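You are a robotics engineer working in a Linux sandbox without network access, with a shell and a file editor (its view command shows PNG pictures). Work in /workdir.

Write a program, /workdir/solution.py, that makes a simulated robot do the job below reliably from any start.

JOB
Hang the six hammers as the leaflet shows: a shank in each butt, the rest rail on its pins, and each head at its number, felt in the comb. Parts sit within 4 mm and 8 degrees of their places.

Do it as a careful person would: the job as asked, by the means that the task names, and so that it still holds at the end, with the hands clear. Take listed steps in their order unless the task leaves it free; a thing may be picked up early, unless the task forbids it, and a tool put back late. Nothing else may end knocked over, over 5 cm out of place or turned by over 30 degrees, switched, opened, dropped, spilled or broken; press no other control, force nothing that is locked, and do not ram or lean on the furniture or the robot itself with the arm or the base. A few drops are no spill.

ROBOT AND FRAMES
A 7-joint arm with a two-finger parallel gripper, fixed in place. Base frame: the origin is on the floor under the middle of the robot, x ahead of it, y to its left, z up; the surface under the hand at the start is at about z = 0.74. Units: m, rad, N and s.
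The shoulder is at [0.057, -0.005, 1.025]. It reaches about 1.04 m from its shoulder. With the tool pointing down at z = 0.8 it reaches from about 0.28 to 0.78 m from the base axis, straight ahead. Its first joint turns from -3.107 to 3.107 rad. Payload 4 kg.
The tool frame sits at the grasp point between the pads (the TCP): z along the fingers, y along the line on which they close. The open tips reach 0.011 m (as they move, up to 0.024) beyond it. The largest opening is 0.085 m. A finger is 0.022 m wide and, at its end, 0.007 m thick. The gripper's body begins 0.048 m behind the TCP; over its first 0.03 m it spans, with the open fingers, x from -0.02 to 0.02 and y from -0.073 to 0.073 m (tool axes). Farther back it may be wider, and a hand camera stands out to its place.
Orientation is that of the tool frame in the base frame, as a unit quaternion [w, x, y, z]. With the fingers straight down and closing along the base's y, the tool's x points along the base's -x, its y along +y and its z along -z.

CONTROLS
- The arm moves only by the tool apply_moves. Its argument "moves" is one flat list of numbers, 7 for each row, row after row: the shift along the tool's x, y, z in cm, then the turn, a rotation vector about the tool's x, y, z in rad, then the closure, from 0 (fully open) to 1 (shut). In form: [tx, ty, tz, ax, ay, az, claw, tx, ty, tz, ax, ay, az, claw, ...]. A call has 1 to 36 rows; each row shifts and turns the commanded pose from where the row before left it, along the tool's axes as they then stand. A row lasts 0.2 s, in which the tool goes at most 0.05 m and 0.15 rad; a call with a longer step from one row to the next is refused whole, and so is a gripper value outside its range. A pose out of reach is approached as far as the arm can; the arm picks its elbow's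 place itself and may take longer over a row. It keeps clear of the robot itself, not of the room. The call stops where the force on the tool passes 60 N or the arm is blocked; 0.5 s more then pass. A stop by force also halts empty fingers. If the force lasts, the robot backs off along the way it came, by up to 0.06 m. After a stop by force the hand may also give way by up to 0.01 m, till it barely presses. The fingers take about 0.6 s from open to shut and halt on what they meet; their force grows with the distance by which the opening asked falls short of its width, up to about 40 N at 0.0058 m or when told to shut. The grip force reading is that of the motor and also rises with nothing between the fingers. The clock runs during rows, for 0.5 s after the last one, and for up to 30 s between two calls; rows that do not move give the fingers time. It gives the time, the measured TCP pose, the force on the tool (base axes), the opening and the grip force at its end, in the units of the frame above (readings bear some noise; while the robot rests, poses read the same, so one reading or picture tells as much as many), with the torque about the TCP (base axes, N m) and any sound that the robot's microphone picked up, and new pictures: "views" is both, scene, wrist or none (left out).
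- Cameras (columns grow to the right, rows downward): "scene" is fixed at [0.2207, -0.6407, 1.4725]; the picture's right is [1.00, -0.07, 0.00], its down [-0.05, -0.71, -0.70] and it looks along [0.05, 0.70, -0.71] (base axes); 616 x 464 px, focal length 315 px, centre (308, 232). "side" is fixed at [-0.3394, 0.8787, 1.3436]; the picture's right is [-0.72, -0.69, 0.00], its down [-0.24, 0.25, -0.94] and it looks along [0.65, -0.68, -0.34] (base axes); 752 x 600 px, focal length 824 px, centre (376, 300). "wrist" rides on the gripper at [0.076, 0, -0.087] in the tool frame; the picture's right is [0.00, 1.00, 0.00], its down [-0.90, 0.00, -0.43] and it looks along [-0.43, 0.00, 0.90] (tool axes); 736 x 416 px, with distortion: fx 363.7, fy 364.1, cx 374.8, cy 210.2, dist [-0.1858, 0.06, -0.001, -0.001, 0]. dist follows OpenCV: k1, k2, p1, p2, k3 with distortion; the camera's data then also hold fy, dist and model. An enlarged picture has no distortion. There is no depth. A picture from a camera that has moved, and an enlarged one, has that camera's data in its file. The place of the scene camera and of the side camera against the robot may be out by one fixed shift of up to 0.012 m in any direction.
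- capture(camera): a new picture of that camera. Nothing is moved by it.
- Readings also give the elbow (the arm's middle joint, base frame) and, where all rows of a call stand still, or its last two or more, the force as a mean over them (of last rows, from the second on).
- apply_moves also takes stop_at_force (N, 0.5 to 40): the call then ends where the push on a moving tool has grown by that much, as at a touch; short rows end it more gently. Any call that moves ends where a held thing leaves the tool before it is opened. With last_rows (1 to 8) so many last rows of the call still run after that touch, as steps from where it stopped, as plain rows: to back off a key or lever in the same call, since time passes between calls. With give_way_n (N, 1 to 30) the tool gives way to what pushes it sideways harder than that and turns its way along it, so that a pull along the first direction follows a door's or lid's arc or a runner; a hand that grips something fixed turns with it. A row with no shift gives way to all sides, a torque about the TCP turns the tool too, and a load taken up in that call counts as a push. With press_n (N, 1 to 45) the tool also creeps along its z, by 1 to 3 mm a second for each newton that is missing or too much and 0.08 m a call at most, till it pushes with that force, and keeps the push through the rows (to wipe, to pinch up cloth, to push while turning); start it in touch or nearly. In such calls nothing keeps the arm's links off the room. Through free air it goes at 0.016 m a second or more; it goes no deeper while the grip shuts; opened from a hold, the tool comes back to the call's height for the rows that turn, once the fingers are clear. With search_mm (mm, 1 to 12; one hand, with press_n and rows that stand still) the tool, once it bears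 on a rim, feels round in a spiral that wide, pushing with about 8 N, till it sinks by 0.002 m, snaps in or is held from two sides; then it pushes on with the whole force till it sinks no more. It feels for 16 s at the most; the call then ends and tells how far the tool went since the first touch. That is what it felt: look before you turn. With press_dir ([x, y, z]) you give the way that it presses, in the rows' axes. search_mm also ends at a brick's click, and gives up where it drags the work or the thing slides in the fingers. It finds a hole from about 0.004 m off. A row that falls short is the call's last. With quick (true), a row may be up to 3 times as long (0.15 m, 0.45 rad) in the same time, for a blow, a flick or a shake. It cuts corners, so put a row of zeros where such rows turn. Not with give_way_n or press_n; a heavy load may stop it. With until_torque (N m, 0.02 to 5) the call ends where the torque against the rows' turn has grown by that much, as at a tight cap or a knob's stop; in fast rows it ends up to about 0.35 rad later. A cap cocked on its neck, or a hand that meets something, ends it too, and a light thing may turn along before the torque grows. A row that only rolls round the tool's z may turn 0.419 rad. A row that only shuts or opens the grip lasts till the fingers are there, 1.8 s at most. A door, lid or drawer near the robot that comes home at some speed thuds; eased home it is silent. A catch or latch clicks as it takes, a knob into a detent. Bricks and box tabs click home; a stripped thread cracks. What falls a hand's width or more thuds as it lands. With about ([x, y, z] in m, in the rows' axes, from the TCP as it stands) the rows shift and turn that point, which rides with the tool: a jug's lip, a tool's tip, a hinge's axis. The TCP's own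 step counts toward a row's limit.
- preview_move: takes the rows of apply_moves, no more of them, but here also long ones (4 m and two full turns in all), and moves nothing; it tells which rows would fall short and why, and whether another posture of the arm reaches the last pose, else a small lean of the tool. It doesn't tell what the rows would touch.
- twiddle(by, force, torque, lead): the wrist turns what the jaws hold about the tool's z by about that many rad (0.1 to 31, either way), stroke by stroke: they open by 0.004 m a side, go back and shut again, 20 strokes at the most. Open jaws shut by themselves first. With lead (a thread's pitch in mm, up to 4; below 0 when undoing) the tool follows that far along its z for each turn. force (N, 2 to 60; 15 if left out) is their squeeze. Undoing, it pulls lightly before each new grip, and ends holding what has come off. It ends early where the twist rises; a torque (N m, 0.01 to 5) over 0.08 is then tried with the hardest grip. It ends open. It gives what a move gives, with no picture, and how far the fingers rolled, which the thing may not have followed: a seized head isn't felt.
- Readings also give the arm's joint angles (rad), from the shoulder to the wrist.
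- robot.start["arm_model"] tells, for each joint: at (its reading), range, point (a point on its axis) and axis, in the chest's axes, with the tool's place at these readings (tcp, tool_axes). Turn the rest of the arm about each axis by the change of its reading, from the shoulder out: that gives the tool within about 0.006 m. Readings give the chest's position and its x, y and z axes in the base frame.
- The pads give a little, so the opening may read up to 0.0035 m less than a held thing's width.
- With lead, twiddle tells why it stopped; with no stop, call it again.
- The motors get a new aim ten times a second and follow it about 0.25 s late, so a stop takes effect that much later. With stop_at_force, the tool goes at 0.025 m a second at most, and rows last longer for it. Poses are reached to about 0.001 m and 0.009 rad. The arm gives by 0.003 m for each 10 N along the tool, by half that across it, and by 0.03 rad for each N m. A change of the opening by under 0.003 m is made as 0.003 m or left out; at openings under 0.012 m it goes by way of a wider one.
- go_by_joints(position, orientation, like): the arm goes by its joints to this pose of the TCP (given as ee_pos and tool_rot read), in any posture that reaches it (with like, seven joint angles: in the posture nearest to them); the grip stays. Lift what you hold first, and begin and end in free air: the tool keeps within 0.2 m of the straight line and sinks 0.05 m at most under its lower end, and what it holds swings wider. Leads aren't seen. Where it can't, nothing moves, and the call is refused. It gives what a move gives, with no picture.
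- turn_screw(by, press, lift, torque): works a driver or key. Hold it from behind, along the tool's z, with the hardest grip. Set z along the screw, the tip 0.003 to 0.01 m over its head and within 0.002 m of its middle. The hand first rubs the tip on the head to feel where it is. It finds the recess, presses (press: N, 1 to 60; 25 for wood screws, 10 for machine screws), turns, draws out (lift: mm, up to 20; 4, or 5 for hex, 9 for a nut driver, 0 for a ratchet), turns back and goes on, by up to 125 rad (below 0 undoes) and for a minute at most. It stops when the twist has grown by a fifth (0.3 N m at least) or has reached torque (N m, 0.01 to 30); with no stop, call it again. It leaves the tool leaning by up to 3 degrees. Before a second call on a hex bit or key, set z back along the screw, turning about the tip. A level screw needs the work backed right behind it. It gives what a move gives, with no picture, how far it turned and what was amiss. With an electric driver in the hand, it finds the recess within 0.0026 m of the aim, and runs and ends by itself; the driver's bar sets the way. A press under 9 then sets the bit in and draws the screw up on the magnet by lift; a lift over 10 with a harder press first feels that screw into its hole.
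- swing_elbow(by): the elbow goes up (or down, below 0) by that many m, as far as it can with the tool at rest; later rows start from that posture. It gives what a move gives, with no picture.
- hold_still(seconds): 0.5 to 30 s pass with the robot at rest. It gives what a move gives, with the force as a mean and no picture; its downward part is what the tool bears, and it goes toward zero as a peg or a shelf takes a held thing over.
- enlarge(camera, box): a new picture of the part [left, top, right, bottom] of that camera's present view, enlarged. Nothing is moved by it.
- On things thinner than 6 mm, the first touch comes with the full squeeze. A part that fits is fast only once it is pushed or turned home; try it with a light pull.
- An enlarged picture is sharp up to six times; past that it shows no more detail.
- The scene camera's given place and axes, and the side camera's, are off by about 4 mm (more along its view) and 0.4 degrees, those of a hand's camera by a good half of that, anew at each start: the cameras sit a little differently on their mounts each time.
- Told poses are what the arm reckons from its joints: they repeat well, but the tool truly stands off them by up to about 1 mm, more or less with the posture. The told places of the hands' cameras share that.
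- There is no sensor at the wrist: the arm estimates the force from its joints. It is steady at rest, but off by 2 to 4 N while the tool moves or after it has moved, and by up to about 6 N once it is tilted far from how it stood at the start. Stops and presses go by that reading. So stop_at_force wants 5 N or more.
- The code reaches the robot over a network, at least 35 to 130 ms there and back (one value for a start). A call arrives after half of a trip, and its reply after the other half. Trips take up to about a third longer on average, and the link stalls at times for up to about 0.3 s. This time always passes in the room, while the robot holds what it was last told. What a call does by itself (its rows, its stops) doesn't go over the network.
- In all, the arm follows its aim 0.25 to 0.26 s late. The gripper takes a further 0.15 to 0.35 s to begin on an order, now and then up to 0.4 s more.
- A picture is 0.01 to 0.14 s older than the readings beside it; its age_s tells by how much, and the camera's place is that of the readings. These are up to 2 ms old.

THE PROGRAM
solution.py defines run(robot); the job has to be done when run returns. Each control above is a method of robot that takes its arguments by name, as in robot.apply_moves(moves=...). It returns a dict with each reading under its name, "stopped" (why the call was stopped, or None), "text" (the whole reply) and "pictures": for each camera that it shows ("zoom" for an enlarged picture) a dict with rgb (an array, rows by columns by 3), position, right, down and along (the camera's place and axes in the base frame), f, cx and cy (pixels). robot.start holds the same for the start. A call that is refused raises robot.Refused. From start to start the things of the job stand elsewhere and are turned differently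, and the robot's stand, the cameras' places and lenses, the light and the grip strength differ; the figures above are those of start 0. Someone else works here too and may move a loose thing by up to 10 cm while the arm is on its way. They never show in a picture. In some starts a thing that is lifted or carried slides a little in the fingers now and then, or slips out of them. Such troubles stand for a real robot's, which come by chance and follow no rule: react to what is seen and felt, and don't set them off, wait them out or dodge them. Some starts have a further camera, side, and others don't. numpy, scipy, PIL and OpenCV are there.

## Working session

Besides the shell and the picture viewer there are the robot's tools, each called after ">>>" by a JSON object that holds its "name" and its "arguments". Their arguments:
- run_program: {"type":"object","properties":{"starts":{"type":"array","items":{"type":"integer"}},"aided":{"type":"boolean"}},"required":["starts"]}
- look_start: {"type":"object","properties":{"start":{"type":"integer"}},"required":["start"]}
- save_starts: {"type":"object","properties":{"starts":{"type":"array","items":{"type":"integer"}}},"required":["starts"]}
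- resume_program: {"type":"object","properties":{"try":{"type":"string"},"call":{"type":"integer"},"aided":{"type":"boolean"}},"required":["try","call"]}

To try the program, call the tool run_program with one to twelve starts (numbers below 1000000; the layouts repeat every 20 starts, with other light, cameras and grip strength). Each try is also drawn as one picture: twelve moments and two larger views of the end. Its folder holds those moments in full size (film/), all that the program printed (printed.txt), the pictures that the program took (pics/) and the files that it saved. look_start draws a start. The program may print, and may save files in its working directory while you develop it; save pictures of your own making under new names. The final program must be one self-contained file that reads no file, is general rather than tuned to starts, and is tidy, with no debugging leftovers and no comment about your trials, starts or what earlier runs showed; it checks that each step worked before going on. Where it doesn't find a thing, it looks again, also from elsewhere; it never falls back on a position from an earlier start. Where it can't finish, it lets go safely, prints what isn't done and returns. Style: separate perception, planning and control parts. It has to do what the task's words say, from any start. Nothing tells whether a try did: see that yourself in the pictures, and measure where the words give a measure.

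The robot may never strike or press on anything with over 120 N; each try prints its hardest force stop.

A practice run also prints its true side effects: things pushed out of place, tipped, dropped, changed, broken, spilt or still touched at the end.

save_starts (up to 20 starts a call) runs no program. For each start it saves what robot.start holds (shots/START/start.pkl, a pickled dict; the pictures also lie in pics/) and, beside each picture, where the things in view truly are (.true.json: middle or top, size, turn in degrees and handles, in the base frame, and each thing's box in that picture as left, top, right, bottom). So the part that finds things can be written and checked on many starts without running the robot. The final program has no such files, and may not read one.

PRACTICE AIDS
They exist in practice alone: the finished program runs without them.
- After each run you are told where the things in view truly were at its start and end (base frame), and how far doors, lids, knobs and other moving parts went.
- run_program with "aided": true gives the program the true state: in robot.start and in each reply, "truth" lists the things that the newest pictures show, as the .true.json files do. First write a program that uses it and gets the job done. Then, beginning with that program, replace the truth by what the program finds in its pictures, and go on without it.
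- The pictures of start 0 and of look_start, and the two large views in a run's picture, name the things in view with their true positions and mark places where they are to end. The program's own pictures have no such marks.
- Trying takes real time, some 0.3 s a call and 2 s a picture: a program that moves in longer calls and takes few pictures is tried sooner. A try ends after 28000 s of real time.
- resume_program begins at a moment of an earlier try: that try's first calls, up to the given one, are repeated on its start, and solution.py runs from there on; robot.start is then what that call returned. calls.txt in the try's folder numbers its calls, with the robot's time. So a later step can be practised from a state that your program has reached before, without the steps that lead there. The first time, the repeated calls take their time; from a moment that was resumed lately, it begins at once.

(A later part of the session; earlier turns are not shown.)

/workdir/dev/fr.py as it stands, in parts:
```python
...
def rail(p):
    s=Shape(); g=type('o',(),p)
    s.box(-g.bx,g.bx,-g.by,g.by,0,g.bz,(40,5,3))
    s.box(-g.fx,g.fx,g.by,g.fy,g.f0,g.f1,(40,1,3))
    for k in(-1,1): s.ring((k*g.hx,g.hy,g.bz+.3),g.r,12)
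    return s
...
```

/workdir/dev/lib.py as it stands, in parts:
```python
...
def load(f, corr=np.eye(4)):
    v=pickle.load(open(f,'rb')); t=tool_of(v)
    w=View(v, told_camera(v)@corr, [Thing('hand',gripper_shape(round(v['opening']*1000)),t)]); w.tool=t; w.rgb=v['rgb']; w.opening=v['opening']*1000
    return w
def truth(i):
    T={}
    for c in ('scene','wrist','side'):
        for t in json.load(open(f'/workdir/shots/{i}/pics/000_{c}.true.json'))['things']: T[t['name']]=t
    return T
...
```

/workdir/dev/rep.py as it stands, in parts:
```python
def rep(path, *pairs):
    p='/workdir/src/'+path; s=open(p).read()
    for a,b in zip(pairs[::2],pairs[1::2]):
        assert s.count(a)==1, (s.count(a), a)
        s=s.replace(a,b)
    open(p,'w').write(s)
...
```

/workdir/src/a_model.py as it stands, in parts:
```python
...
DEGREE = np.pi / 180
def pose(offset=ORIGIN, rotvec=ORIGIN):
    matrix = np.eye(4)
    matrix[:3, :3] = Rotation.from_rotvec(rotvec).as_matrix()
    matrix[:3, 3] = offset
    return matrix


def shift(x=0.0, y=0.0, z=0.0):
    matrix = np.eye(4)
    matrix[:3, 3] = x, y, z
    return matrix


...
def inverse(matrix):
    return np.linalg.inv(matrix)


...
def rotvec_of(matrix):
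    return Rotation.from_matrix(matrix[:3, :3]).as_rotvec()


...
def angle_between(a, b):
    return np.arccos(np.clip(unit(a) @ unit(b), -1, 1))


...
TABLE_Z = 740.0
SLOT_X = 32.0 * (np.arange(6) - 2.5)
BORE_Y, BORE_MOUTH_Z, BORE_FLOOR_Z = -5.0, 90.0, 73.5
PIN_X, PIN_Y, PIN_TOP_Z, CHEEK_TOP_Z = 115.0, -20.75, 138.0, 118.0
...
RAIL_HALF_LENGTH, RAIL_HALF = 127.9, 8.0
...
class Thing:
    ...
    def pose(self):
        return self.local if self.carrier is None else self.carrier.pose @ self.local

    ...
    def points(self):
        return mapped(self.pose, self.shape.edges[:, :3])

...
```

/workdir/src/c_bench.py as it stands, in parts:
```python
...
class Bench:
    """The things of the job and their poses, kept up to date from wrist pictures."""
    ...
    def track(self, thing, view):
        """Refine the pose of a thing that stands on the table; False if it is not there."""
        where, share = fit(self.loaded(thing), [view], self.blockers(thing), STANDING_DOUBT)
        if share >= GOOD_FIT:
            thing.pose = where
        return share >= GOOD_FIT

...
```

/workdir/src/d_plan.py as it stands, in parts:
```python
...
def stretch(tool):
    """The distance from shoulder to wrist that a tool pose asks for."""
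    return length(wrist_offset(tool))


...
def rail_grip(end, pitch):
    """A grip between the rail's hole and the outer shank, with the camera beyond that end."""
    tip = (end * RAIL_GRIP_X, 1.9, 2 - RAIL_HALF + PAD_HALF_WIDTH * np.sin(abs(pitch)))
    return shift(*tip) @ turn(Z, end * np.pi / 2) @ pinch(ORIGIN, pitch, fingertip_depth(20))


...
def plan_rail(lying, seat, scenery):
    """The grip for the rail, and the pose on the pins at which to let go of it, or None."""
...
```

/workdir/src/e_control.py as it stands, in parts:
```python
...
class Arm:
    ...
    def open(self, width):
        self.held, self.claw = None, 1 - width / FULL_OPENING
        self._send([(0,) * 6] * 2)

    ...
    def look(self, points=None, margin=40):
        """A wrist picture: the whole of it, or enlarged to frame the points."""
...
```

```bash
cd /workdir && cat src/e_control.py src/f_job.py src/z_debug.py
```

```text
# ======================================================================================
# Control
# ======================================================================================

FAST, BRISK, SLOW, CREEP = 45.0, 20.0, 5.0, 2.0  # mm in each row of 0.2 s
TOUCH = 12.0  # N


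class Setback(Exception):
    """A step did not work out; it may be tried again."""


class Dropped(Setback):
    """The held part has left the fingers."""


class Arm:
    """Moves the hand, works the gripper and takes wrist pictures."""

    def __init__(self, robot):
        self.robot = robot
        self.hand = Thing("hand", None)
        self.held, self.claw = None, 0.0
        self._note(robot.start)
        self.lens = robot.start["pictures"]["wrist"]
        self.mount = inverse(self.pose) @ told_camera(self.lens)

    @property
    def pose(self):
        return self.hand.pose

    def _note(self, reply):
        w, x, y, z = reply["tool_rot"]
        self.hand.pose = pose(1000 * np.array(reply["ee_pos"]),
                              Rotation.from_quat([x, y, z, w]).as_rotvec())
        self.opening = float(np.clip(1000 * reply["opening"], 0, FULL_OPENING))
        self.hand.shape = gripper_shape(round(self.opening))
        self.joints = reply["joint angles"]
        self.force = np.array(reply["ft_force"])

    def _send(self, rows, **options):
        """Run the rows; False if the robot cut them short."""
        for first in range(0, len(rows), 36):
            moves = [float(value) for row in rows[first:first + 36] for value in (*row, self.claw)]
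            reply = self.robot.apply_moves(moves=moves, views="none", **options)
            self._note(reply)
            if self.held is not None and self.opening < 2.5:
                raise Dropped(f"the {self.held.name} slipped out of the fingers")
            if reply["stopped"]:
                return False
        return True

    def follow(self, poses, guard=None):
        """Pass through closely spaced poses; with guard (N), only until something is touched."""
        steps = [inverse(a) @ b for a, b in zip([self.pose, *poses], poses)]
        rows = [(*step[:3, 3] / 10, *rotvec_of(step)) for step in steps] + [(0,) * 6]
        return self._send(rows, **({} if guard is None else {"stop_at_force": guard}))

    def move(self, goal, step=BRISK, guard=None, pivot=ORIGIN):
        return self.follow(between(self.pose, goal, pivot, step), guard)

    def nudge(self, offset, step=SLOW, guard=None):
        return self.move(shift(*offset) @ self.pose, step, guard)

    def settle(self, goal, step=SLOW, guard=None, tolerance=0.65):
        """Move to a near goal and work off the error that the joints leave."""
        free = self.move(goal, step, guard)
        for _ in range(4):
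            error = goal[:3, 3] - self.pose[:3, 3]
            if not free or max(length(error[:2]), abs(error[2]) / 2) < tolerance:
                break
            free = self.nudge(0.7 * error, SLOW, guard)
        return free

    def outline(self):
        """The lowest points of the hand and of what it holds, in the tool frame."""
        points = self.hand.shape.edges[:, :3]
        if self.held is None:
            return points
        return np.vstack([points, mapped(self.held.local, self.held.shape.edges[:, :3])])

    def travel(self, goal):
        """Go to a pose in free air by way of the safe height."""
        outline = self.outline()
        pivot = ORIGIN if self.held is None else self.held.local[:3, 3]
        up, over = raised(self.pose, outline), raised(goal, outline)
        twist = feasible_twist(self.pose, goal, self.joints[6])
        twist += wrapped(twist_between(up, over) - twist)
        path = between(self.pose, up, pivot, FAST) + between(up, over, pivot, FAST, twist)
        if not self.follow(path + between(over, goal, pivot, FAST)):
            raise Setback("the arm was stopped on its way")
        error = inverse(self.pose) @ goal
        if length(error[:3, 3]) > 3 or length(rotvec_of(error)) > 0.02:
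            self.move(goal)

    def open(self, width):
        self.held, self.claw = None, 1 - width / FULL_OPENING
        self._send([(0,) * 6] * 2)

    def close(self):
        self.claw = 1.0
        self._send([(0,) * 6] * 2)

    def look(self, points=None, margin=40):
        """A wrist picture: the whole of it, or enlarged to frame the points."""
        camera = self.pose @ self.mount
        if points is None:
            picture = self.robot.capture(camera="wrist")["pictures"]["wrist"]
        else:
            whole = View(self.lens, camera)
            pixels = whole.project(points).clip(0, whole.size)
            low, high = pixels.min(0) - margin, pixels.max(0) + margin
            half = whole.size / 2 * np.clip(((high - low) / whole.size).max(), 0.25, 1)
            centre = ((low + high) / 2).clip(half, whole.size - half)
            box = [float(value) for value in (*(centre - half), *(centre + half))]
            picture = self.robot.enlarge(camera="wrist", box=box)["pictures"]["zoom"]
        return View(picture, camera, [self.hand])

    def calibrate(self):
        """Find how the camera truly sits against the fingers."""
        pads = Thing("pads", pads_shape(self.opening), self.pose)
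        view = self.look(pads.points(), margin=12)
        view.blockers = []
        seen, share = fit([pads], [view], [], (1.8, 1.8, 1.8, 0.002, 0.002, 0.002), tolerance=0.08)
        if share > 0.5:
            self.mount = inverse(seen) @ view.camera
        return share > 0.5


# ======================================================================================
# The job
# ======================================================================================

class Job:
    """The steps of the leaflet, each checked before the next."""

    def __init__(self, robot):
        self.arm, self.bench = Arm(robot), Bench()
        self.hung_shanks = {}

    # ---- Looking ---------------------------------------------------------------------

    def look_from_above(self, target, distance, heading=None):
        if heading is None:
            heading = heading_of(target) + 0.3 * np.sign(self.arm.joints[6])
        self.arm.travel(viewpoint(target, distance, self.arm.mount, heading))
        return self.arm.look()

    def find(self, things):
        """Look over the table until all of the things are found."""
        bench = self.bench
        known = [thing.pose[:3, 3] for thing in things if thing not in bench.missing]
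        bench.missing.update(things)
        sweep = [mapped(turn(Z, bearing * DEGREE), (radius, 0, TABLE_Z))
                 for radius in (570, 440, 700) for bearing in (3, 40, -35, 75, -70)]
        for target in known + sweep:
            view = self.look_from_above(target, 550, heading_of(target))
            for thing in things:
                if thing in bench.missing:
                    bench.spot(thing, view)
            if not bench.missing.intersection(things):
                return
        lost = ", ".join(thing.name for thing in things if thing in bench.missing)
        raise Setback(f"cannot find the {lost}")

    def come_to(self, holder, station, focus=None):
        """Go to station(), a tool pose by the holder, and see that the holder is still there."""
        for _ in range(3):
            self.arm.travel(station())
            view = self.arm.look(None if focus is None else focus())
            if self.bench.track(holder, view):
                return view
            self.find([holder])
        raise Setback(f"cannot make out the {holder.name}")

    def survey(self):
        arm, bench = self.arm, self.bench
        arm.open(40)
        arm.calibrate()
        self.find([bench.jig, bench.stand, bench.rack, bench.rail])

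    # ---- Handling --------------------------------------------------------------------

    def seize(self, part, grip, width):
        """Go down over a part, shut the fingers and check that they hold it."""
        arm = self.arm
        goal = part.pose @ grip
        above = shift(z=arm.pose[2, 3] - goal[2, 3]) @ goal
        if not (arm.settle(above, tolerance=0.8) and arm.move(goal, SLOW, TOUCH)):
            arm.move(above)
            raise Setback(f"something is in the way of the {part.name}")
        arm.settle(goal, guard=TOUCH, tolerance=0.8)
        before = arm.opening
        arm.close()
        if abs(arm.opening - width) > 2.2:
            arm.open(before)
            arm.move(above)
            raise Setback(f"the fingers missed the {part.name}")
        part.hand_to(arm.hand)
        part.local = squared_in_fingers(part.local, inverse(grip))
        arm.held = part

    def check_hold(self, view, about, doubt):
        """Measure how the held part sits in the fingers."""
        part, scenery = self.arm.held, self.bench.scenery()
        doubt = np.asarray(doubt)
        steady = fit([part], [view], scenery, doubt[0], about, tolerance=0.15)
        slid = fit([part], [view], scenery, doubt[1], about, tolerance=0.15)
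        where, share = slid if slid[1] > steady[1] + 0.08 else steady
        part.pose = where
        return share

    def goal_for(self, place):
        """The tool pose that puts the held part at a place."""
        return place @ inverse(self.arm.held.local)

    def align(self, place, keys, measure, tolerance):
        """Steer the held part to place() by pictures, till its key points are there."""
        arm = self.arm
        for attempt in range(6):
            measure()
            error = mapped(place(), keys) - mapped(arm.held.pose, keys)
            if length(error[:, :2]).max() < tolerance * (1 + attempt / 8):
                return
            arm.settle(self.goal_for(place()), guard=TOUCH)

    def let_go(self, carrier, width, rise):
        part = self.arm.held
        part.hand_to(carrier)
        self.arm.open(width)
        self.arm.nudge(rise * Z, SLOW, TOUCH)

    # ---- Shanks ----------------------------------------------------------------------

    def hang_shank(self, slot):
        arm, bench = self.arm, self.bench
        shank = next(part for part in bench.shanks if part.carrier is bench.stand)

        def seat(lift=0.0):
            return bench.jig.pose @ shift(SLOT_X[slot], BORE_Y, BORE_FLOOR_Z + lift)

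        grip = upright_grip(shank_grip, [seat(), seat(22)], 16,
                            [thing for thing in bench.scenery() if thing is not shank])
        if grip is None:
            raise Setback("the jig is out of reach")

        def station():
            bearing = heading_of(shank.pose[:3, 3] - SHOULDER) - heading_of(seat()[:3, 3] - SHOULDER)
            facing = heading_of(seat()[:3, 0]) + bearing
            shank.pose = shank.pose @ turn(Z, facing - heading_of(shank.pose[:3, 0]))
            return shift(z=50) @ shank.pose @ grip

        arm.open(SHANK_OPENING)
        view = self.come_to(bench.stand, station, bench.stand.points)
        bench.measure(shank, view, (0.3, 0.3, 0.3, 0.02, 0.02, 1e-4), (0, 0, 12))
        self.seize(shank, grip, 2 * SHANK_RADIUS)
        shank.shape = held_shank_shape()
        arm.nudge(28 * Z, SLOW, TOUCH)

        self.come_to(bench.jig, lambda: raised(self.goal_for(seat()), arm.outline()))

        def measure():
            view = arm.look(shank.points())
            bench.track(bench.jig, view)
            self.check_hold(view, (0, 0, SHANK_GRIP_Z),
                            [(0.3, 0.5, 0.5, 0.012, 0.006, 1e-4), (0.2, 1.0, 9, 0.04, 0.006, 1e-4)])

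        mouth = BORE_MOUTH_Z - BORE_FLOOR_Z
        arm.move(self.goal_for(seat(mouth + 22)), pivot=shank.local[:3, 3])
        measure()
        arm.settle(self.goal_for(seat(mouth + 3)), guard=TOUCH)
        for _ in range(4):
            self.align(lambda: seat(mouth + 3), [ORIGIN], measure, 0.8)
            arm.nudge(-(mouth + 7) * Z, CREEP, TOUCH)
            if (inverse(seat()) @ shank.pose)[2, 3] < 5:
                break
            arm.nudge(6 * Z)
        else:
            raise Setback("the shank does not go into its butt")
        self.let_go(bench.jig, 16, 40)
        shank.pose, shank.shape = seat(), shank_shape()
        view = arm.look(shank.points())
        bench.track(bench.jig, view)
        bench.measure(shank, view, (0.2, 0.2, 1.5, 0.012, 0.012, 1e-4), (0, 0, 8))
        self.hung_shanks[slot] = shank

    # ---- Rail ------------------------------------------------------------------------

    def hang_rail(self):
        arm, bench = self.arm, self.bench
        rail = bench.rail

        def seat():
            return bench.jig.pose @ shift(0, PIN_Y, CHEEK_TOP_Z + RAIL_HALF)

        arm.open(RAIL_OPENING)
        for _ in range(3):
            if bench.face_rail(self.look_from_above(rail.pose[:3, 3], 330)):
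                break
            self.find([rail])
        plan = plan_rail(rail.pose, seat(), [t for t in bench.scenery() if t is not rail])
        if plan is None:
            raise Setback("the rail is out of reach")
        grip, release = plan[0], inverse(seat()) @ plan[1]
        self.come_to(rail, lambda: shift(z=25) @ rail.pose @ grip)
        self.seize(rail, grip, 19.7)
        arm.nudge(20 * Z)

        def place(lift, standoff=0.0):
            return seat() @ shift(0, -standoff, lift) @ release

        aside = np.r_[500 * unit(seat()[:2, 3]), TABLE_Z + SAFE_HEIGHT + 25]
        for facing in (rail.pose, place(0)):
            arm.travel(self.goal_for(pose(aside, rotvec_of(facing))))

        def station():
            high = place(76, 7)
            return leaned(self.goal_for(high), high[:3, 3], high[:3, 0])

        def measure(view=None):
            view = view or arm.look()
            bench.track(bench.jig, view)
            self.check_hold(view, mapped(grip, (0, 0, 18)),
                            [(0.6, 0.3, 0.5, 0.008, 0.006, 0.005), (2, 0.3, 5, 0.015, 0.05, 0.01)])

        measure(self.come_to(bench.jig, station))
        arm.move(self.goal_for(place(19, 6)), SLOW, TOUCH, rail.local[:3, 3])
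        measure()
        arm.settle(self.goal_for(place(16)), guard=TOUCH)
        holes = [(x, 0, -RAIL_HALF) for x in both(PIN_X)]
        self.align(lambda: place(16), holes, measure, 0.8)
        arm.nudge(-16 * Z, CREEP, TOUCH)
        measure()
        self.let_go(bench.jig, 27, 30)
        rail.pose = seat()
        view = arm.look()
        bench.track(bench.jig, view)
        bench.measure(rail, view, (0.5, 0.5, 3, 0.01, 0.02, 0.003))

    # ---- Heads -----------------------------------------------------------------------

    def read_heads(self):
        arm, bench = self.arm, self.bench
        rack = bench.rack
        for distance in (240, 300, 200):
            view = self.come_to(rack, lambda: viewpoint(mapped(rack.pose, (0, -5, 40)), distance,
                                                        arm.mount, heading_of(rack.pose[:3, 1])),
                                rack.points)
            if bench.number_heads(view):
                return
        raise Setback("cannot read the heads' numbers")

    def hang_head(self, slot):
        arm, bench = self.arm, self.bench
        head, shank = bench.heads[slot], self.hung_shanks[slot]

        def seat(lift=0.0, back=0.0):
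            x, y, _ = mapped(shank.local, (0, 0, SHANK_LENGTH))
            return bench.jig.pose @ shift(x, y + back, HUNG_HEAD_Z + lift)

        grip = upright_grip(head_grip, [head.pose, seat(), seat(12)], 18,
                            [thing for thing in bench.scenery() if thing is not head])
        if grip is None:
            raise Setback("the jig is out of reach")
        arm.open(HEAD_OPENING)
        view = self.come_to(bench.rack, lambda: shift(z=38) @ head.pose @ grip,
                            lambda: mapped(head.pose, [(-60, -30, -20), (60, 50, 10)]))
        bench.measure(head, view, (0.4, 0.4, 0.3, 0.015, 0.015, 0.03))
        self.seize(head, grip, 2 * TAIL_HALF)
        arm.nudge(22 * Z, SLOW, TOUCH)

        def measure(view=None):
            view = view or arm.look(np.vstack([head.points(), shank.points()]))
            bench.track(bench.jig, view)
            self.check_hold(view, ORIGIN,
                            [(0.3, 0.4, 0.4, 0.01, 0.01, 0.01), (0.2, 1.5, 7, 0.1, 0.01, 0.01)])
            return view

        back = max(0.0, 2 - 35 * grip[1, 2])
        self.come_to(bench.jig, lambda: leaned(self.goal_for(seat(40, back)), seat(40)[:3, 3]))
        entry = BORE_FLOOR_Z + SHANK_LENGTH + TAIL_HALF - HUNG_HEAD_Z
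        for _ in range(4):
            arm.move(self.goal_for(seat(entry + 26, back)))
            view = measure()
            shank.local = shift(SLOT_X[slot], BORE_Y, BORE_FLOOR_Z)
            bench.measure(shank, view, (0.15, 0.15, 0.2, 0.012, 0.012, 1e-4), (0, 0, 8))
            arm.move(self.goal_for(seat(entry + 6)), SLOW, TOUCH)
            arm.settle(self.goal_for(seat(entry + 2)), guard=TOUCH, tolerance=0.5)
            self.align(lambda: seat(entry + 2), [(0, 0, -TAIL_HALF)], measure, 0.6)
            arm.nudge(-(entry + 5.5) * Z, CREEP, TOUCH)
            if (inverse(seat()) @ head.pose)[2, 3] < 2.5:
                break
        else:
            raise Setback(f"{head.name} does not go onto its shank")
        self.let_go(bench.jig, 18, 36)
        head.pose = seat()
        view = arm.look(np.vstack([head.points(), shank.points()]))
        bench.track(bench.jig, view)
        bench.measure(head, view, (1, 1, 1.5, 0.03, 0.02, 0.03))

    def work(self):
        self.survey()
        for slot in range(6):
            self.hang_shank(slot)
        self.hang_rail()
        self.read_heads()
        for slot in range(6):
            self.hang_head(slot)
        self.look_from_above(self.bench.jig.pose[:3, 3], 450)


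def squared_in_fingers(seen, planned):
    """A part's pose in the tool frame once the shut pads have centred and squared it."""
    error = seen @ inverse(planned)
    x, _, z = error[:3, 3]
    return pose((x, 0, z), Y * rotvec_of(error)[1]) @ planned


def run(robot):
    Job(robot).work()

# ---------------- development only
import pickle, traceback, os
np.set_printoptions(precision=1, suppress=True, linewidth=200)
class D: log=open('log.txt','w'); n=0; view=None; fits=[]; job=None; t=0; calls=0
def L(*a): print(*a,file=D.log,flush=True)
def flush():
    if D.view is None: return
    v=D.view; im=np.ascontiguousarray(v.rgb[...,::-1])
    for k,px in enumerate(D.fits):
        for u in px: cv2.circle(im,tuple(int(round(c*16)) for c in u),14,[(255,0,255),(0,255,0),(255,255,0),(0,0,255)][k%4],-1,cv2.LINE_AA,4)
    cv2.imwrite('o%03d.jpg'%D.n,im[::-1,::-1],[1,88]); D.view=None; D.fits=[]
_look=Arm.look; _vi=View.__init__
def vi(s,p,*a,**k): _vi(s,p,*a,**k); s.rgb=p['rgb']; s.pic=p
View.__init__=vi
def look(s,*a,**k):
    flush(); v=_look(s,*a,**k); D.n+=1; D.view=v; b=D.job.bench
    L('PIC',D.n,'f=%d'%v.focal[0],'t=%.0f'%D.t,'call',D.calls)
    pic=dict(v.pic); pic['rgb']=cv2.imencode('.png',v.rgb)[1]
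    pickle.dump(dict(pic=pic,camera=v.camera,tool=s.pose,opening=s.opening,table=b.table,things=[(t.name,t.pose,t.carrier.name if t.carrier else None,t in b.missing) for t in b.everything]),open('v%03d.pkl'%D.n,'wb'))
    return v
Arm.look=look
_fit=fit
def fit(things,views,scenery,doubt,about=ORIGIN,**k):
    w,q=_fit(things,views,scenery,doubt,about,**k); t=things[0]; d=shift(*np.negative(about))@inverse(t.pose)@w@shift(*about)
    L('   fit %-6s q=%.2f'%(t.name[-6:],q),d[:3,3],np.degrees(rotvec_of(d)))
    if q>.25 and views[-1] is D.view: D.fits.append(Outline([x.at(w@inverse(t.pose)@x.pose) for x in things],views[-1],[x for x in scenery if x not in things]).pixels)
    return w,q
def traced(cls,name):
    f=getattr(cls,name)
    def g(s,*a,**k):
        L('==',name,*[x if isinstance(x,(int,float,str)) else getattr(x,'name','') for x in a])
        try: return f(s,*a,**k)
        except Setback as e:
            if not hasattr(e,'told'): e.told=1; L('!! SETBACK',e); print('t=%.0f pic %d call %d setback: %s'%(D.t,D.n,D.calls,e))
            raise
    setattr(cls,name,g)
for _n in list(vars(Job)):
    if _n.startswith(('hang','find','seize','let_go','read','recover','pick','put')): traced(Job,_n)
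def lenient(name):
    f=getattr(Job,name)
    def g(s,*a):
        try: f(s,*a)
        except KeyError: pass
        except Setback:
            h=[t for t in s.bench.everything if t.carrier is s.arm.hand]; p=s.arm.pose[:3,3].copy(); s.arm.open(30); s.arm.nudge(30*Z)
            for t in h: t.hand_to(None); s.bench.missing.add(t)
            for k in(-.4,.4): s.look_from_above(np.r_[p[:2],780],400,heading_of(p)+k); L('TRUTH',[(t['name'][-5:],t['centre'],t['yaw'],t['tilt']) for t in D.truth if h and t['name'][-4:] in h[0].name])
    setattr(Job,name,g)
D.truth=[]
for _n in('hang_shank','hang_rail','hang_head'): lenient(_n)
_ji=Job.__init__
def ji(s,r): D.job=s; _ji(s,r)
Job.__init__=ji
class Spy:
    def __init__(s,r): s.r=r; s.start=r.start; s.Refused=r.Refused
    def __getattr__(s,n):
        f=getattr(s.r,n)
        def g(**k):
            out=f(**k); D.calls+=1; D.t=out.get('time_s',D.t)
            if out.get('truth') and n in('capture','enlarge'):
                D.truth=out['truth']; a=D.job.arm
                if a.held is not None:
                    c=mapped(a.held.pose,{'s':(0,0,52.5),'h':(0,27,0),'r':(0,2,0)}[a.held.name[0]]); key={'s':'hammer shank','h':'felt hammer head','r':'hammer rest rail'}[a.held.name[0]]
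                    T=[t for t in out['truth'] if t['name']==key]
                    if T:
                        t=min(T,key=lambda t:length(1000*np.array(t['centre'])-c)); L('   TRUE-est',(1000*np.array(t['centre'])-c)@a.held.pose[:3,:3],'tilt',t['tilt'],'est tilt %.1f'%np.degrees(angle_between(a.held.pose[:3,2],Z)))
            if 'ee_pos' in out and n!='capture':
                a=D.job.arm; q=out['tool_rot']; p=pose(1000*np.array(out['ee_pos']),Rotation.from_quat([*q[1:],q[0]]).as_rotvec()); ex=''
                if a.held is not None:
                    h=inverse(D.job.bench.jig.pose)@p@a.held.local; ex='held@jig %s %s'%(h[:3,3],np.degrees(rotvec_of(h)))
                snd={x:y for x,y in out.items() if 'sound' in x and y}
                L('  mv',len(k.get('moves',()))//7,'g' if 'stop_at_force' in k else ' ',p[:3,3],'F',np.array(out['ft_force']),'op %.1f'%(out['opening']*1e3),'S%.0f q7 %.2f'%(stretch(p),out['joint angles'][6]),ex,(out['stopped'] or '')[:90],snd or '')
            return out
        return g
_run=run
def run(robot):
    try: _run(Spy(robot))
    except Exception: print(traceback.format_exc()[-500:]); L(traceback.format_exc())
    flush(); print('end t=%.0f pics %d calls %d'%(D.t,D.n,D.calls))
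```

View /workdir/start0/pics/000_scene.png

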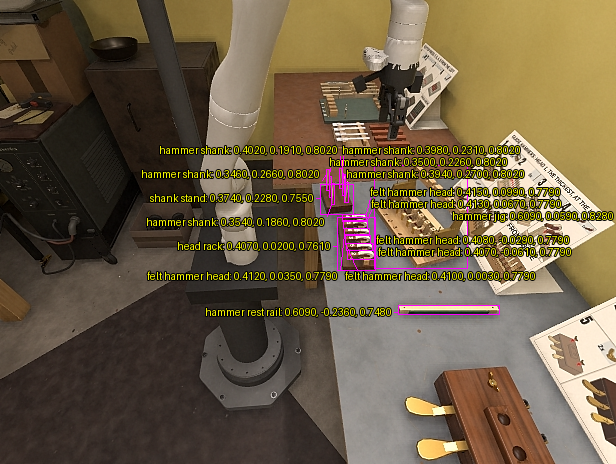

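```bash
cd /workdir && cat dev/lib.py dev/om.py dev/rep.py dev/build.sh; ls dev runs runs/012_start7 | head -80; nproc; free -g | head -2
```

```text
import pickle, json, glob, time, sys
for _f in sorted(glob.glob('/workdir/src/[a-y]_*.py')): exec(compile(open(_f).read(), _f, 'exec'))
np.set_printoptions(precision=2, suppress=True, linewidth=170)
def tool_of(v):
    q=v['tool_rot']; return pose(1000*np.array(v['ee_pos']), Rotation.from_quat([*q[1:],q[0]]).as_rotvec())
def load(f, corr=np.eye(4)):
    v=pickle.load(open(f,'rb')); t=tool_of(v)
    w=View(v, told_camera(v)@corr, [Thing('hand',gripper_shape(round(v['opening']*1000)),t)]); w.tool=t; w.rgb=v['rgb']; w.opening=v['opening']*1000
    return w
def truth(i):
    T={}
    for c in ('scene','wrist','side'):
        for t in json.load(open(f'/workdir/shots/{i}/pics/000_{c}.true.json'))['things']: T[t['name']]=t
    return T
def brief(p): return '(%.1f %.1f %.1f yaw %.1f tilt %.1f)'%(*p[:3,3],np.degrees(heading_of(p[:3,0])),np.degrees(angle_between(p[:3,2],Z)))
def overlay(view, things, scenery=(), k=1):
    im=np.ascontiguousarray(view.image.clip(0,255).astype(np.uint8)[...,::-1]); im=cv2.resize(im,None,fx=k,fy=k)
    o=Outline(things,view,[s for s in scenery if s not in things])
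    for u in o.pixels: cv2.circle(im,tuple(int(round((c+.5)*k*16-8)) for c in u),16,(255,0,255),-1,cv2.LINE_AA,4)
    return im[::-1,::-1]
def grid(ims,cols,out='/tmp/a.png'):
    ims=list(ims)
    while len(ims)%cols: ims.append(ims[0]*0)
    cv2.imwrite(out,np.vstack([np.hstack(ims[i:i+cols]) for i in range(0,len(ims),cols)]))
import sys,cv2,numpy as np,glob
# om.py run cols scale n n n
run=sorted(glob.glob('/workdir/runs/'+sys.argv[1]))[-1]; cols=int(sys.argv[2]); sc=float(sys.argv[3]); ims=[]
for n in sys.argv[4:]:
    im=cv2.resize(cv2.imread('%s/o%03d.jpg'%(run,int(n))),None,fx=sc,fy=sc,interpolation=cv2.INTER_AREA); cv2.putText(im,n,(3,16),0,.6,(0,255,255),2); ims.append(im)
while len(ims)%cols: ims.append(ims[0]*0)
cv2.imwrite('/tmp/a.png',np.vstack([np.hstack(ims[i:i+cols]) for i in range(0,len(ims),cols)]))
def rep(path, *pairs):
    p='/workdir/src/'+path; s=open(p).read()
    for a,b in zip(pairs[::2],pairs[1::2]):
        assert s.count(a)==1, (s.count(a), a)
        s=s.replace(a,b)
    open(p,'w').write(s)
def cut(path, a, b, new):
    p='/workdir/src/'+path; s=open(p).read(); i=s.index(a); j=s.index(b,i) if b else len(s)
    open(p,'w').write(s[:i]+new+s[j:])
#!/bin/bash
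cd /workdir
if [ "$1" = final ]; then cat src/[a-y]_*.py > solution.py; else cat src/[a-z]_*.py > solution.py; fi
python -m py_compile solution.py && wc -l solution.py
dev:
ba.py
base.py
build.sh
col.py
e1.py
e2.py
e3.py
e4.py
e5.py
e6.py
e7.py
e8.py
ff.py
fj.py
fr.py
lib.py
mont.py
om.py
ortho.py
rep.py
t1.py
t2.py
vm.py
wf.py

runs:
002_start1
003_start0
004_start0
005_start0
006_start0
007_start0
008_start0
009_start0
010_start1
010_start10
010_start2
010_start3
010_start4
010_start5
010_start6
010_start7
010_start8
010_start9
011_start0
012_start0
012_start6
012_start7

runs/012_start7:
calls.txt
film
film.png
log.txt
o001.jpg
o002.jpg
o003.jpg
o004.jpg
o005.jpg
o006.jpg
o007.jpg
o008.jpg
o009.jpg
o010.jpg
o011.jpg
o012.jpg
o013.jpg
o014.jpg
o015.jpg
o016.jpg
o017.jpg
o018.jpg
o019.jpg
o020.jpg
o021.jpg
o022.jpg
o023.jpg
o024.jpg
o025.jpg
2
               total        used        free      shared  buff/cache   available
Mem:               3           0           3           0           0           3
```

```bash
cd /workdir && for r in 012_start0 012_start6 012_start7; do echo $r; awk '/^== hang_head/{h=$3} /^PIC/{p=$2; f=$3} /TRUE-est/{te=$0} /^PIC/{if(h!=""&&te!=""){print "h"h,p,f,te}; te=""}' runs/$r/log.txt | awk '{$4="";print}' | head -30; done
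```

```text
012_start0
h0 47 f=363  [-0.5 -0.3 -1.3] tilt 1 est tilt 0.2
h0 48 f=377  [-0.1 -0.1 -1. ] tilt 1 est tilt 0.1
h0 49 f=396  [-0.8 0.3 -1.6] tilt 1 est tilt 0.3
h1 52 f=363  [-0.8 -0.1 -0.8] tilt 1 est tilt 0.2
h1 53 f=378  [-0.4 -0. -0.4] tilt 1 est tilt 0.3
h1 54 f=398  [-0.7 0. -1.5] tilt 1 est tilt 0.2
h2 57 f=363  [-0.7 -0.7 -1.8] tilt 1 est tilt 0.3
h2 58 f=380  [-0.1 -0.9 -0.9] tilt 1 est tilt 0.2
h2 59 f=397  [-0.3 -0.9 -2.4] tilt 2 est tilt 0.2
h3 62 f=363  [-0.5 0.6 -1.4] tilt 1 est tilt 0.2
h3 63 f=384  [-0.3 0.5 -0.8] tilt 1 est tilt 0.2
h3 64 f=400  [-0.3 -0.1 -1.8] tilt 1 est tilt 0.2
h4 67 f=363  [-0.6 0.1 -0.7] tilt 1 est tilt 0.5
h4 68 f=384  [-0.6 0. -0.9] tilt 0 est tilt 0.2
h4 69 f=403  [-0.9 -0. -0.6] tilt 0 est tilt 0.3
h5 72 f=363  [-0.4 -0.2 -1.2] tilt 1 est tilt 0.3
h5 73 f=386  [-0.7 -0.3 -1.4] tilt 1 est tilt 0.4
h5 74 f=408  [-0.5 -0.3 -1.1] tilt 1 est tilt 0.1
012_start6
h0 40 f=363  [ 0.3 -0. -2.1] tilt 1 est tilt 0.3
h0 41 f=399  [ 0.4 -0.3 -1.6] tilt 0 est tilt 0.5
h0 42 f=427  [-0.2 -0.6 -1.7] tilt 0 est tilt 0.5
h1 45 f=363  [ 0.3 -0.5 -2.9] tilt 3 est tilt 0.2
h1 46 f=403  [-0.4 -1. -2.7] tilt 3 est tilt 0.3
h1 47 f=428  [ 0.3 -1.3 -2. ] tilt 2 est tilt 0.4
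h2 50 f=363  [ 0.3 -0.8 -1.6] tilt 1 est tilt 0.5
h2 51 f=411  [-0.5 -0.4 -1.9] tilt 1 est tilt 0.3
h2 52 f=443  [-0.4 -1.1 -2.7] tilt 1 est tilt 0.3
h3 55 f=363  [-0.2 -0.9 -1.8] tilt 1 est tilt 0.2
h3 56 f=405  [ 0.4 -0.2 -1.7] tilt 1 est tilt 0.1
h3 57 f=439  [ 0.2 -0.3 -2.5] tilt 0 est tilt 0.1
h4 60 f=363  [ 0. -0.4 -1.4] tilt 1 est tilt 0.1
h4 61 f=415  [-0.5 -0.5 -1.3] tilt 0 est tilt 0.1
h4 62 f=448  [ 0.2 -0.8 -2.7] tilt 0 est tilt 0.4
h5 65 f=363  [-0.4 -0.6 -1.3] tilt 1 est tilt 0.1
h5 66 f=435  [-0.1 -0.8 -1.5] tilt 1 est tilt 0.3
h5 67 f=474  [ 0.8 -1.2 -1.5] tilt 1 est tilt 0.1
012_start7
h0 45 f=363  [ 0.4 -1.3 -0.2] tilt 1 est tilt 1.1
h0 46 f=358  [ 1.3 -0.9 -0.9] tilt 1 est tilt 0.2
h0 47 f=373  [ 0.3 -1.2 -1.2] tilt 1 est tilt 0.4
h1 50 f=363  [ 0.4 -0.8 -2.9] tilt 8 est tilt 0.4
h1 51 f=361  [ 0.3 -0.3 -3.8] tilt 8 est tilt 0.3
h1 52 f=363  [ 0.7 1.6 -10. ] tilt 13 est tilt 7.9
h1 53 f=365  [ 0.7 1. -9.6] tilt 13 est tilt 7.8
h1 54 f=367  [ 0.7 1.3 -9.9] tilt 13 est tilt 7.7
h1 55 f=365  [ 0.8 1. -10.1] tilt 13 est tilt 8.1
h1 56 f=366  [ 0.3 2.4 -9.1] tilt 11 est tilt 8.1
h1 57 f=363  [ 0.4 2.1 -9.8] tilt 11 est tilt 9.1
h1 58 f=362  [ 1.2 2.3 -9.2] tilt 9 est tilt 9.7
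h1 59 f=369  [ 1.3 0.7 -10.1] tilt 9 est tilt 12.4
h1 60 f=369  [ 0.4 1. -10.5] tilt 9 est tilt 12.7
h1 61 f=368  [ 0.1 0.4 -10.5] tilt 9 est tilt 12.7
h1 62 f=365  [ 0.8 0.1 -10.4] tilt 9 est tilt 12.9
h1 63 f=364  [ 0.9 0.1 -10.3] tilt 9 est tilt 13.0
h1 64 f=365  [ 0.8 0.5 -10.5] tilt 9 est tilt 13.0
h1 65 f=366  [ 1. 0.6 -10.1] tilt 9 est tilt 12.8
h1 66 f=369  [ 1.1 0.7 -10.3] tilt 9 est tilt 12.6
h1 67 f=370  [ 0.3 0.1 -10.3] tilt 9 est tilt 12.7
h1 68 f=366  [ 0.6 0.8 -10. ] tilt 9 est tilt 13.1
h1 69 f=365  [ 0.6 0.7 -10. ] tilt 9 est tilt 13.1
h1 70 f=366  [ 0.8 0.9 -9.9] tilt 9 est tilt 12.9
h1 71 f=367  [ 0.8 0.9 -9.9] tilt 9 est tilt 13.0
h1 72 f=364  [ 0.9 0.1 -10. ] tilt 9 est tilt 13.3
h1 73 f=369  [ 0.9 0.2 -10.5] tilt 9 est tilt 13.1
h1 74 f=371  [ 0.8 1.1 -9.6] tilt 9 est tilt 12.9
h1 75 f=365  [ 1. 1. -9.6] tilt 9 est tilt 13.3
h1 76 f=363  [ 0.9 0.6 -9.3] tilt 9 est tilt 13.4
```

```bash
cd /workdir && python - <<'E'
import pickle,cv2,numpy as np
ims=[]
for r,n in(('012_start7',51),('012_start7',47),('012_start0',50),('012_start6',50)):
    v=pickle.load(open(f'runs/{r}/v{n:03d}.pkl','rb')); im=cv2.imdecode(v['pic']['rgb'],1)[...,::-1]
    print(v['pic']['f'],im.shape,[ (t[0],t[2]) for t in v['things'] if t[2]=='hand'])
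    ims.append(im[::-1,::-1])
cv2.imwrite('/tmp/a.png',np.vstack([np.hstack(ims[:2]),np.hstack(ims[2:])]))
E
```

```text
361.1 (416, 736, 3) [('head 2', 'hand')]
373.3 (416, 736, 3) [('head 1', 'hand')]
476.2 (416, 736, 3) []
363.7 (416, 736, 3) [('head 3', 'hand')]
```

View /tmp/a.png

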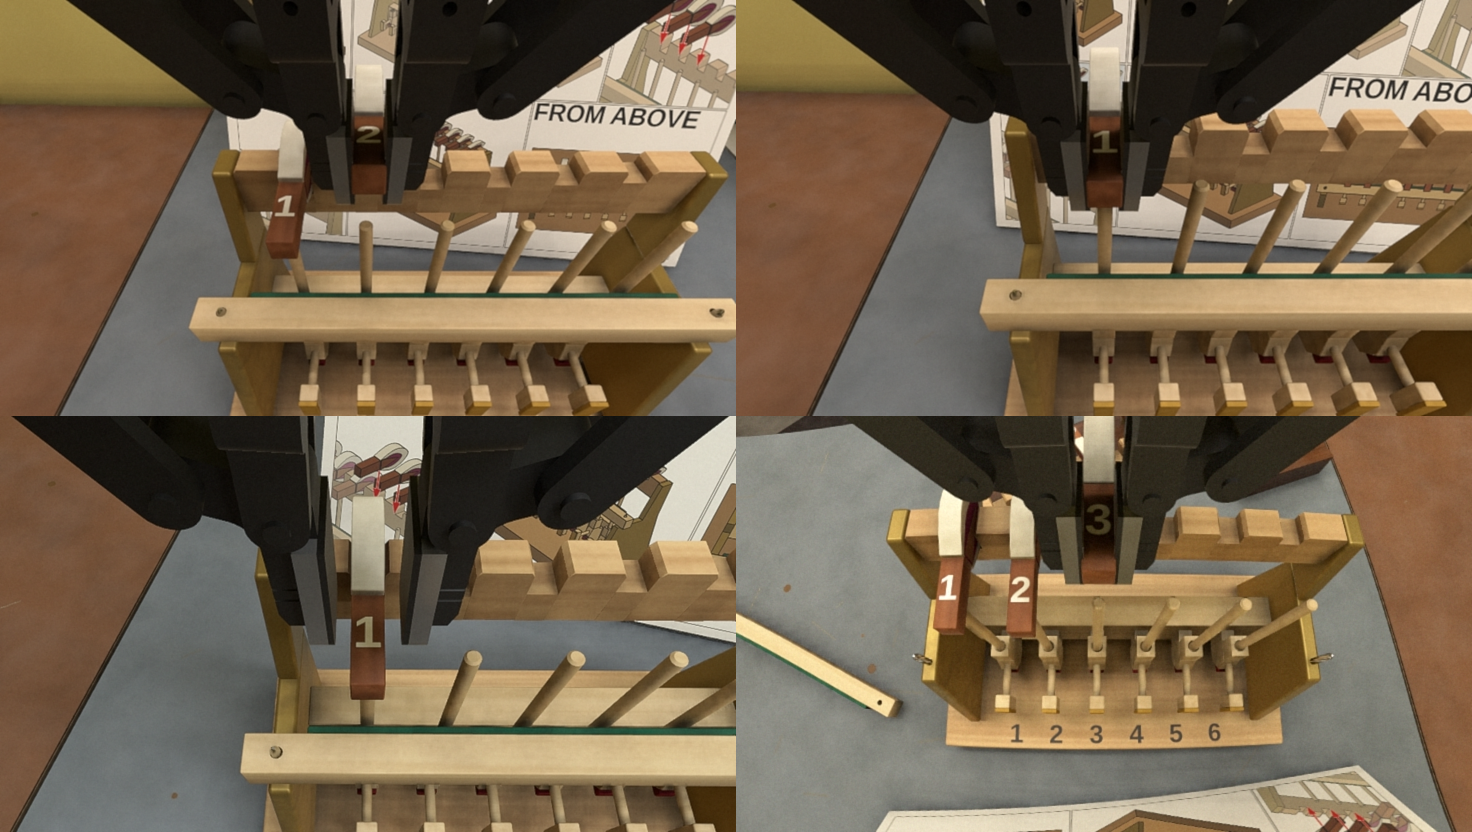

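```bash
cd /workdir && python - <<'E'
exec(open('dev/lib.py').read())
T=json.load(open('shots/6/pics/000_scene.true.json'))['things']
for t in T[:20]: print({k:v for k,v in t.items() if k!='box'})
E
```

```text
{'name': 'hammer jig', 'centre': [0.776, 0.105, 0.828], 'size': [0.28, 0.15, 0.176], 'yaw': 84.0, 'tilt': 0, 'foot_top_z': [0.74, 0.916]}
{'name': 'hammer shank', 'centre': [0.522, 0.332, 0.802], 'size': [0.006, 0.006, 0.105], 'yaw': -73.0, 'tilt': 0, 'foot_top_z': [0.75, 0.855]}
{'name': 'felt hammer head', 'centre': [0.557, 0.122, 0.779], 'size': [0.01, 0.077, 0.032], 'yaw': -68.0, 'tilt': 0, 'foot_top_z': [0.763, 0.795]}
{'name': 'hammer shank', 'centre': [0.568, 0.346, 0.802], 'size': [0.006, 0.006, 0.105], 'yaw': -73.0, 'tilt': 0, 'foot_top_z': [0.75, 0.855]}
{'name': 'felt hammer head', 'centre': [0.605, 0.004, 0.779], 'size': [0.01, 0.077, 0.029], 'yaw': -68.0, 'tilt': 0, 'foot_top_z': [0.765, 0.794]}
{'name': 'hammer shank', 'centre': [0.534, 0.293, 0.802], 'size': [0.006, 0.006, 0.105], 'yaw': -73.0, 'tilt': 0, 'foot_top_z': [0.75, 0.855]}
{'name': 'felt hammer head', 'centre': [0.581, 0.063, 0.779], 'size': [0.01, 0.077, 0.026], 'yaw': -68.0, 'tilt': 0, 'foot_top_z': [0.767, 0.792]}
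{'name': 'hammer shank', 'centre': [0.58, 0.307, 0.802], 'size': [0.006, 0.006, 0.105], 'yaw': -73.0, 'tilt': 0, 'foot_top_z': [0.75, 0.855]}
{'name': 'felt hammer head', 'centre': [0.545, 0.152, 0.779], 'size': [0.01, 0.077, 0.022], 'yaw': -68.0, 'tilt': 0, 'foot_top_z': [0.768, 0.791]}
{'name': 'hammer shank', 'centre': [0.546, 0.255, 0.802], 'size': [0.006, 0.006, 0.105], 'yaw': -73.0, 'tilt': 0, 'foot_top_z': [0.75, 0.855]}
{'name': 'felt hammer head', 'centre': [0.593, 0.034, 0.779], 'size': [0.01, 0.077, 0.019], 'yaw': -68.0, 'tilt': 0, 'foot_top_z': [0.77, 0.789]}
{'name': 'hammer shank', 'centre': [0.592, 0.269, 0.802], 'size': [0.006, 0.006, 0.105], 'yaw': -73.0, 'tilt': 0, 'foot_top_z': [0.75, 0.855]}
{'name': 'felt hammer head', 'centre': [0.569, 0.093, 0.779], 'size': [0.01, 0.077, 0.016], 'yaw': -68.0, 'tilt': 0, 'foot_top_z': [0.771, 0.787]}
{'name': 'hammer rest rail', 'centre': [0.744, -0.208, 0.748], 'size': [0.256, 0.02, 0.016], 'yaw': -118.0, 'tilt': 0, 'foot_top_z': [0.74, 0.756]}
{'name': 'shank stand', 'centre': [0.557, 0.3, 0.755], 'size': [0.12, 0.09, 0.03], 'yaw': -73.0, 'tilt': 0, 'foot_top_z': [0.74, 0.77]}
{'name': 'head rack', 'centre': [0.571, 0.077, 0.761], 'size': [0.21, 0.095, 0.042], 'yaw': -68.0, 'tilt': 0, 'foot_top_z': [0.74, 0.782]}
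```

```bash
cd /workdir && cat >> dev/lib.py <<'E'
def true_bench(i):
    T=truth(i); b=Bench(); b.missing=set()
    for th,n in((b.jig,'hammer jig'),(b.stand,'shank stand'),(b.rack,'head rack'),(b.rail,'hammer rest rail')):
        t=T[n]; th.pose=pose((1000*t['centre'][0],1000*t['centre'][1],TABLE_Z+8*(th is b.rail)),Z*t['yaw']*DEGREE)
    return b
E
cat > dev/t3.py <<'E'
exec(open('/workdir/dev/lib.py').read())
for i in range(20):
    b=true_bench(i)
    for k,s in enumerate(b.shanks): s.carrier=b.jig; s.local=shift(SLOT_X[k],BORE_Y,BORE_FLOOR_Z)
    seat=b.jig.pose@shift(0,PIN_Y,CHEEK_TOP_Z+RAIL_HALF); sc=[t for t in b.everything if t is not b.rail]
    p=plan_rail(b.rail.pose,seat,sc); out=''
    for end in(-1,1):
        g=[rail_grip(end,a*DEGREE) for a in(0,20,40)]
        out+=' | end %2d pick'%end+' %3.0f'*3%tuple(stretch(shift(z=25)@b.rail.pose@x) for x in g)+' seat'+' %3.0f'*3%tuple(stretch(shift(z=23)@seat@x) for x in g)
    print('%2d'%i,'None          ' if p is None else 'e%2d p%2.0f r%2.0f   '%(np.sign(p[0][0,3]),np.degrees(angle_between(p[0][:3,2],-Z)),np.degrees(rotvec_of(inverse(seat)@p[1])[0])),out)
E
python dev/t3.py
```

```text
 0 e 1 p15 r 0     | end -1 pick 696 804 900 seat 562 573 592 | end  1 pick 512 408 320 seat 588 627 667Traceback (most recent call last):
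  File "/workdir/dev/t3.py", line 3, in <module>
    b=true_bench(i)
  File "<string>", line 28, in true_bench
KeyError: 'head rack'
```

```bash
cd /workdir && python - <<'E'
s=open('dev/lib.py').read()
s=s.replace("        t=T[n]; th.pose","        t=T.get(n) or dict(centre=[-1,0,0],yaw=0); th.pose")
open('dev/lib.py','w').write(s)
E
python dev/t3.py
```

```text
 0 e 1 p15 r 0     | end -1 pick 696 804 900 seat 562 573 592 | end  1 pick 512 408 320 seat 588 627 667
 1 e-1 p15 r 0     | end -1 pick 484 400 340 seat 678 692 712 | end  1 pick 648 749 839 seat 691 719 750
 2 e 1 p15 r 0     | end -1 pick 728 817 899 seat 630 637 652 | end  1 pick 592 529 487 seat 658 695 733
 3 e-1 p15 r 0     | end -1 pick 520 479 462 seat 572 581 599 | end  1 pick 632 712 788 seat 599 638 678
 4 e-1 p15 r 0     | end -1 pick 563 463 379 seat 668 686 710 | end  1 pick 744 850 944 seat 675 700 728
 5 None            | end -1 pick 657 607 576 seat 796 866 930 | end  1 pick 775 855 931 seat 693 649 617
 6 None            | end -1 pick 746 788 836 seat 749 742 742 | end  1 pick 709 710 725 seat 795 838 881
 7 e 1 p10 r 6     | end -1 pick 731 819 901 seat 753 782 812 | end  1 pick 595 532 491 seat 738 748 765
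 8 e-1 p15 r 0     | end -1 pick 653 574 513 seat 714 701 696 | end  1 pick 809 905 991 seat 772 821 868
 9 e-1 p15 r 0     | end -1 pick 659 643 644 seat 688 691 701 | end  1 pick 728 787 846 seat 720 758 796
10 e 1 p15 r 0     | end -1 pick 733 822 904 seat 756 815 870 | end  1 pick 596 533 491 seat 680 655 641
11 e-1 p15 r 0     | end -1 pick 425 357 317 seat 625 653 684 | end  1 pick 576 672 760 seat 617 636 661
12 None            | end -1 pick 810 922 1021 seat 694 667 651 | end  1 pick 613 498 395 seat 772 831 886
13 e-1 p15 r 0     | end -1 pick 677 585 510 seat 683 681 687 | end  1 pick 847 949 1039 seat 722 764 805
14 e-1 p15 r 0     | end -1 pick 550 468 408 seat 686 673 670 | end  1 pick 710 808 897 seat 743 793 840
15 e-1 p15 r 0     | end -1 pick 621 682 745 seat 610 632 658 | end  1 pick 553 542 550 seat 615 641 671
16 e-1 p15 r 0     | end -1 pick 527 424 337 seat 620 656 695 | end  1 pick 711 818 913 seat 595 605 623
17 e-1 p15 r 0     | end -1 pick 728 667 623 seat 680 670 670 | end  1 pick 859 944 1022 seat 732 779 825
18 e 1 p15 r 0     | end -1 pick 559 664 758 seat 657 696 737 | end  1 pick 383 290 223 seat 623 627 639
19 e 1 p 5 r-2     | end -1 pick 825 927 1019 seat 719 740 765 | end  1 pick 653 560 483 seat 719 739 763
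```

```bash
cd /workdir && python - <<'E'
exec(open('dev/rep.py').read())
rep('f_job.py','''            view = view or arm.look(np.vstack([head.points(), shank.points()]))
            bench.track(bench.jig, view)
''','''            view = view or arm.look(np.vstack([head.points(), shank.points()[-12:]]), margin=12)
            bench.track(bench.jig, view)
''')
E
dev/build.sh; tail -3 runs/012_start0/calls.txt; grep -n "== hang_head" -A1 runs/012_start0/log.txt | head; grep -n "^PIC 4[3-6]" runs/012_start0/log.txt
```

```text
1375 solution.py
282 426.3 s apply_moves
283 429.0 s apply_moves
284 429.1 s capture
327:== hang_head 0
328-  mv 2   [407.8  18.  925. ] F [-1.4  1.2 -0.5] op 19.2 S407 q7 -2.96   
--
365:== hang_head 1
366-  mv 2   [587.3 136.5 960.1] F [ 0.2  0.8 -1.6] op 17.5 S598 q7 -2.68   
--
403:== hang_head 2
404-  mv 2   [595.5 104.9 959. ] F [-0.9  1.  -3.8] op 17.5 S597 q7 -2.63   
--
440:== hang_head 3
313:PIC 43 f=363 t=244 call 157
320:PIC 44 f=363 t=247 call 160
325:PIC 45 f=644 t=252 call 162
330:PIC 46 f=512 t=256 call 165
```

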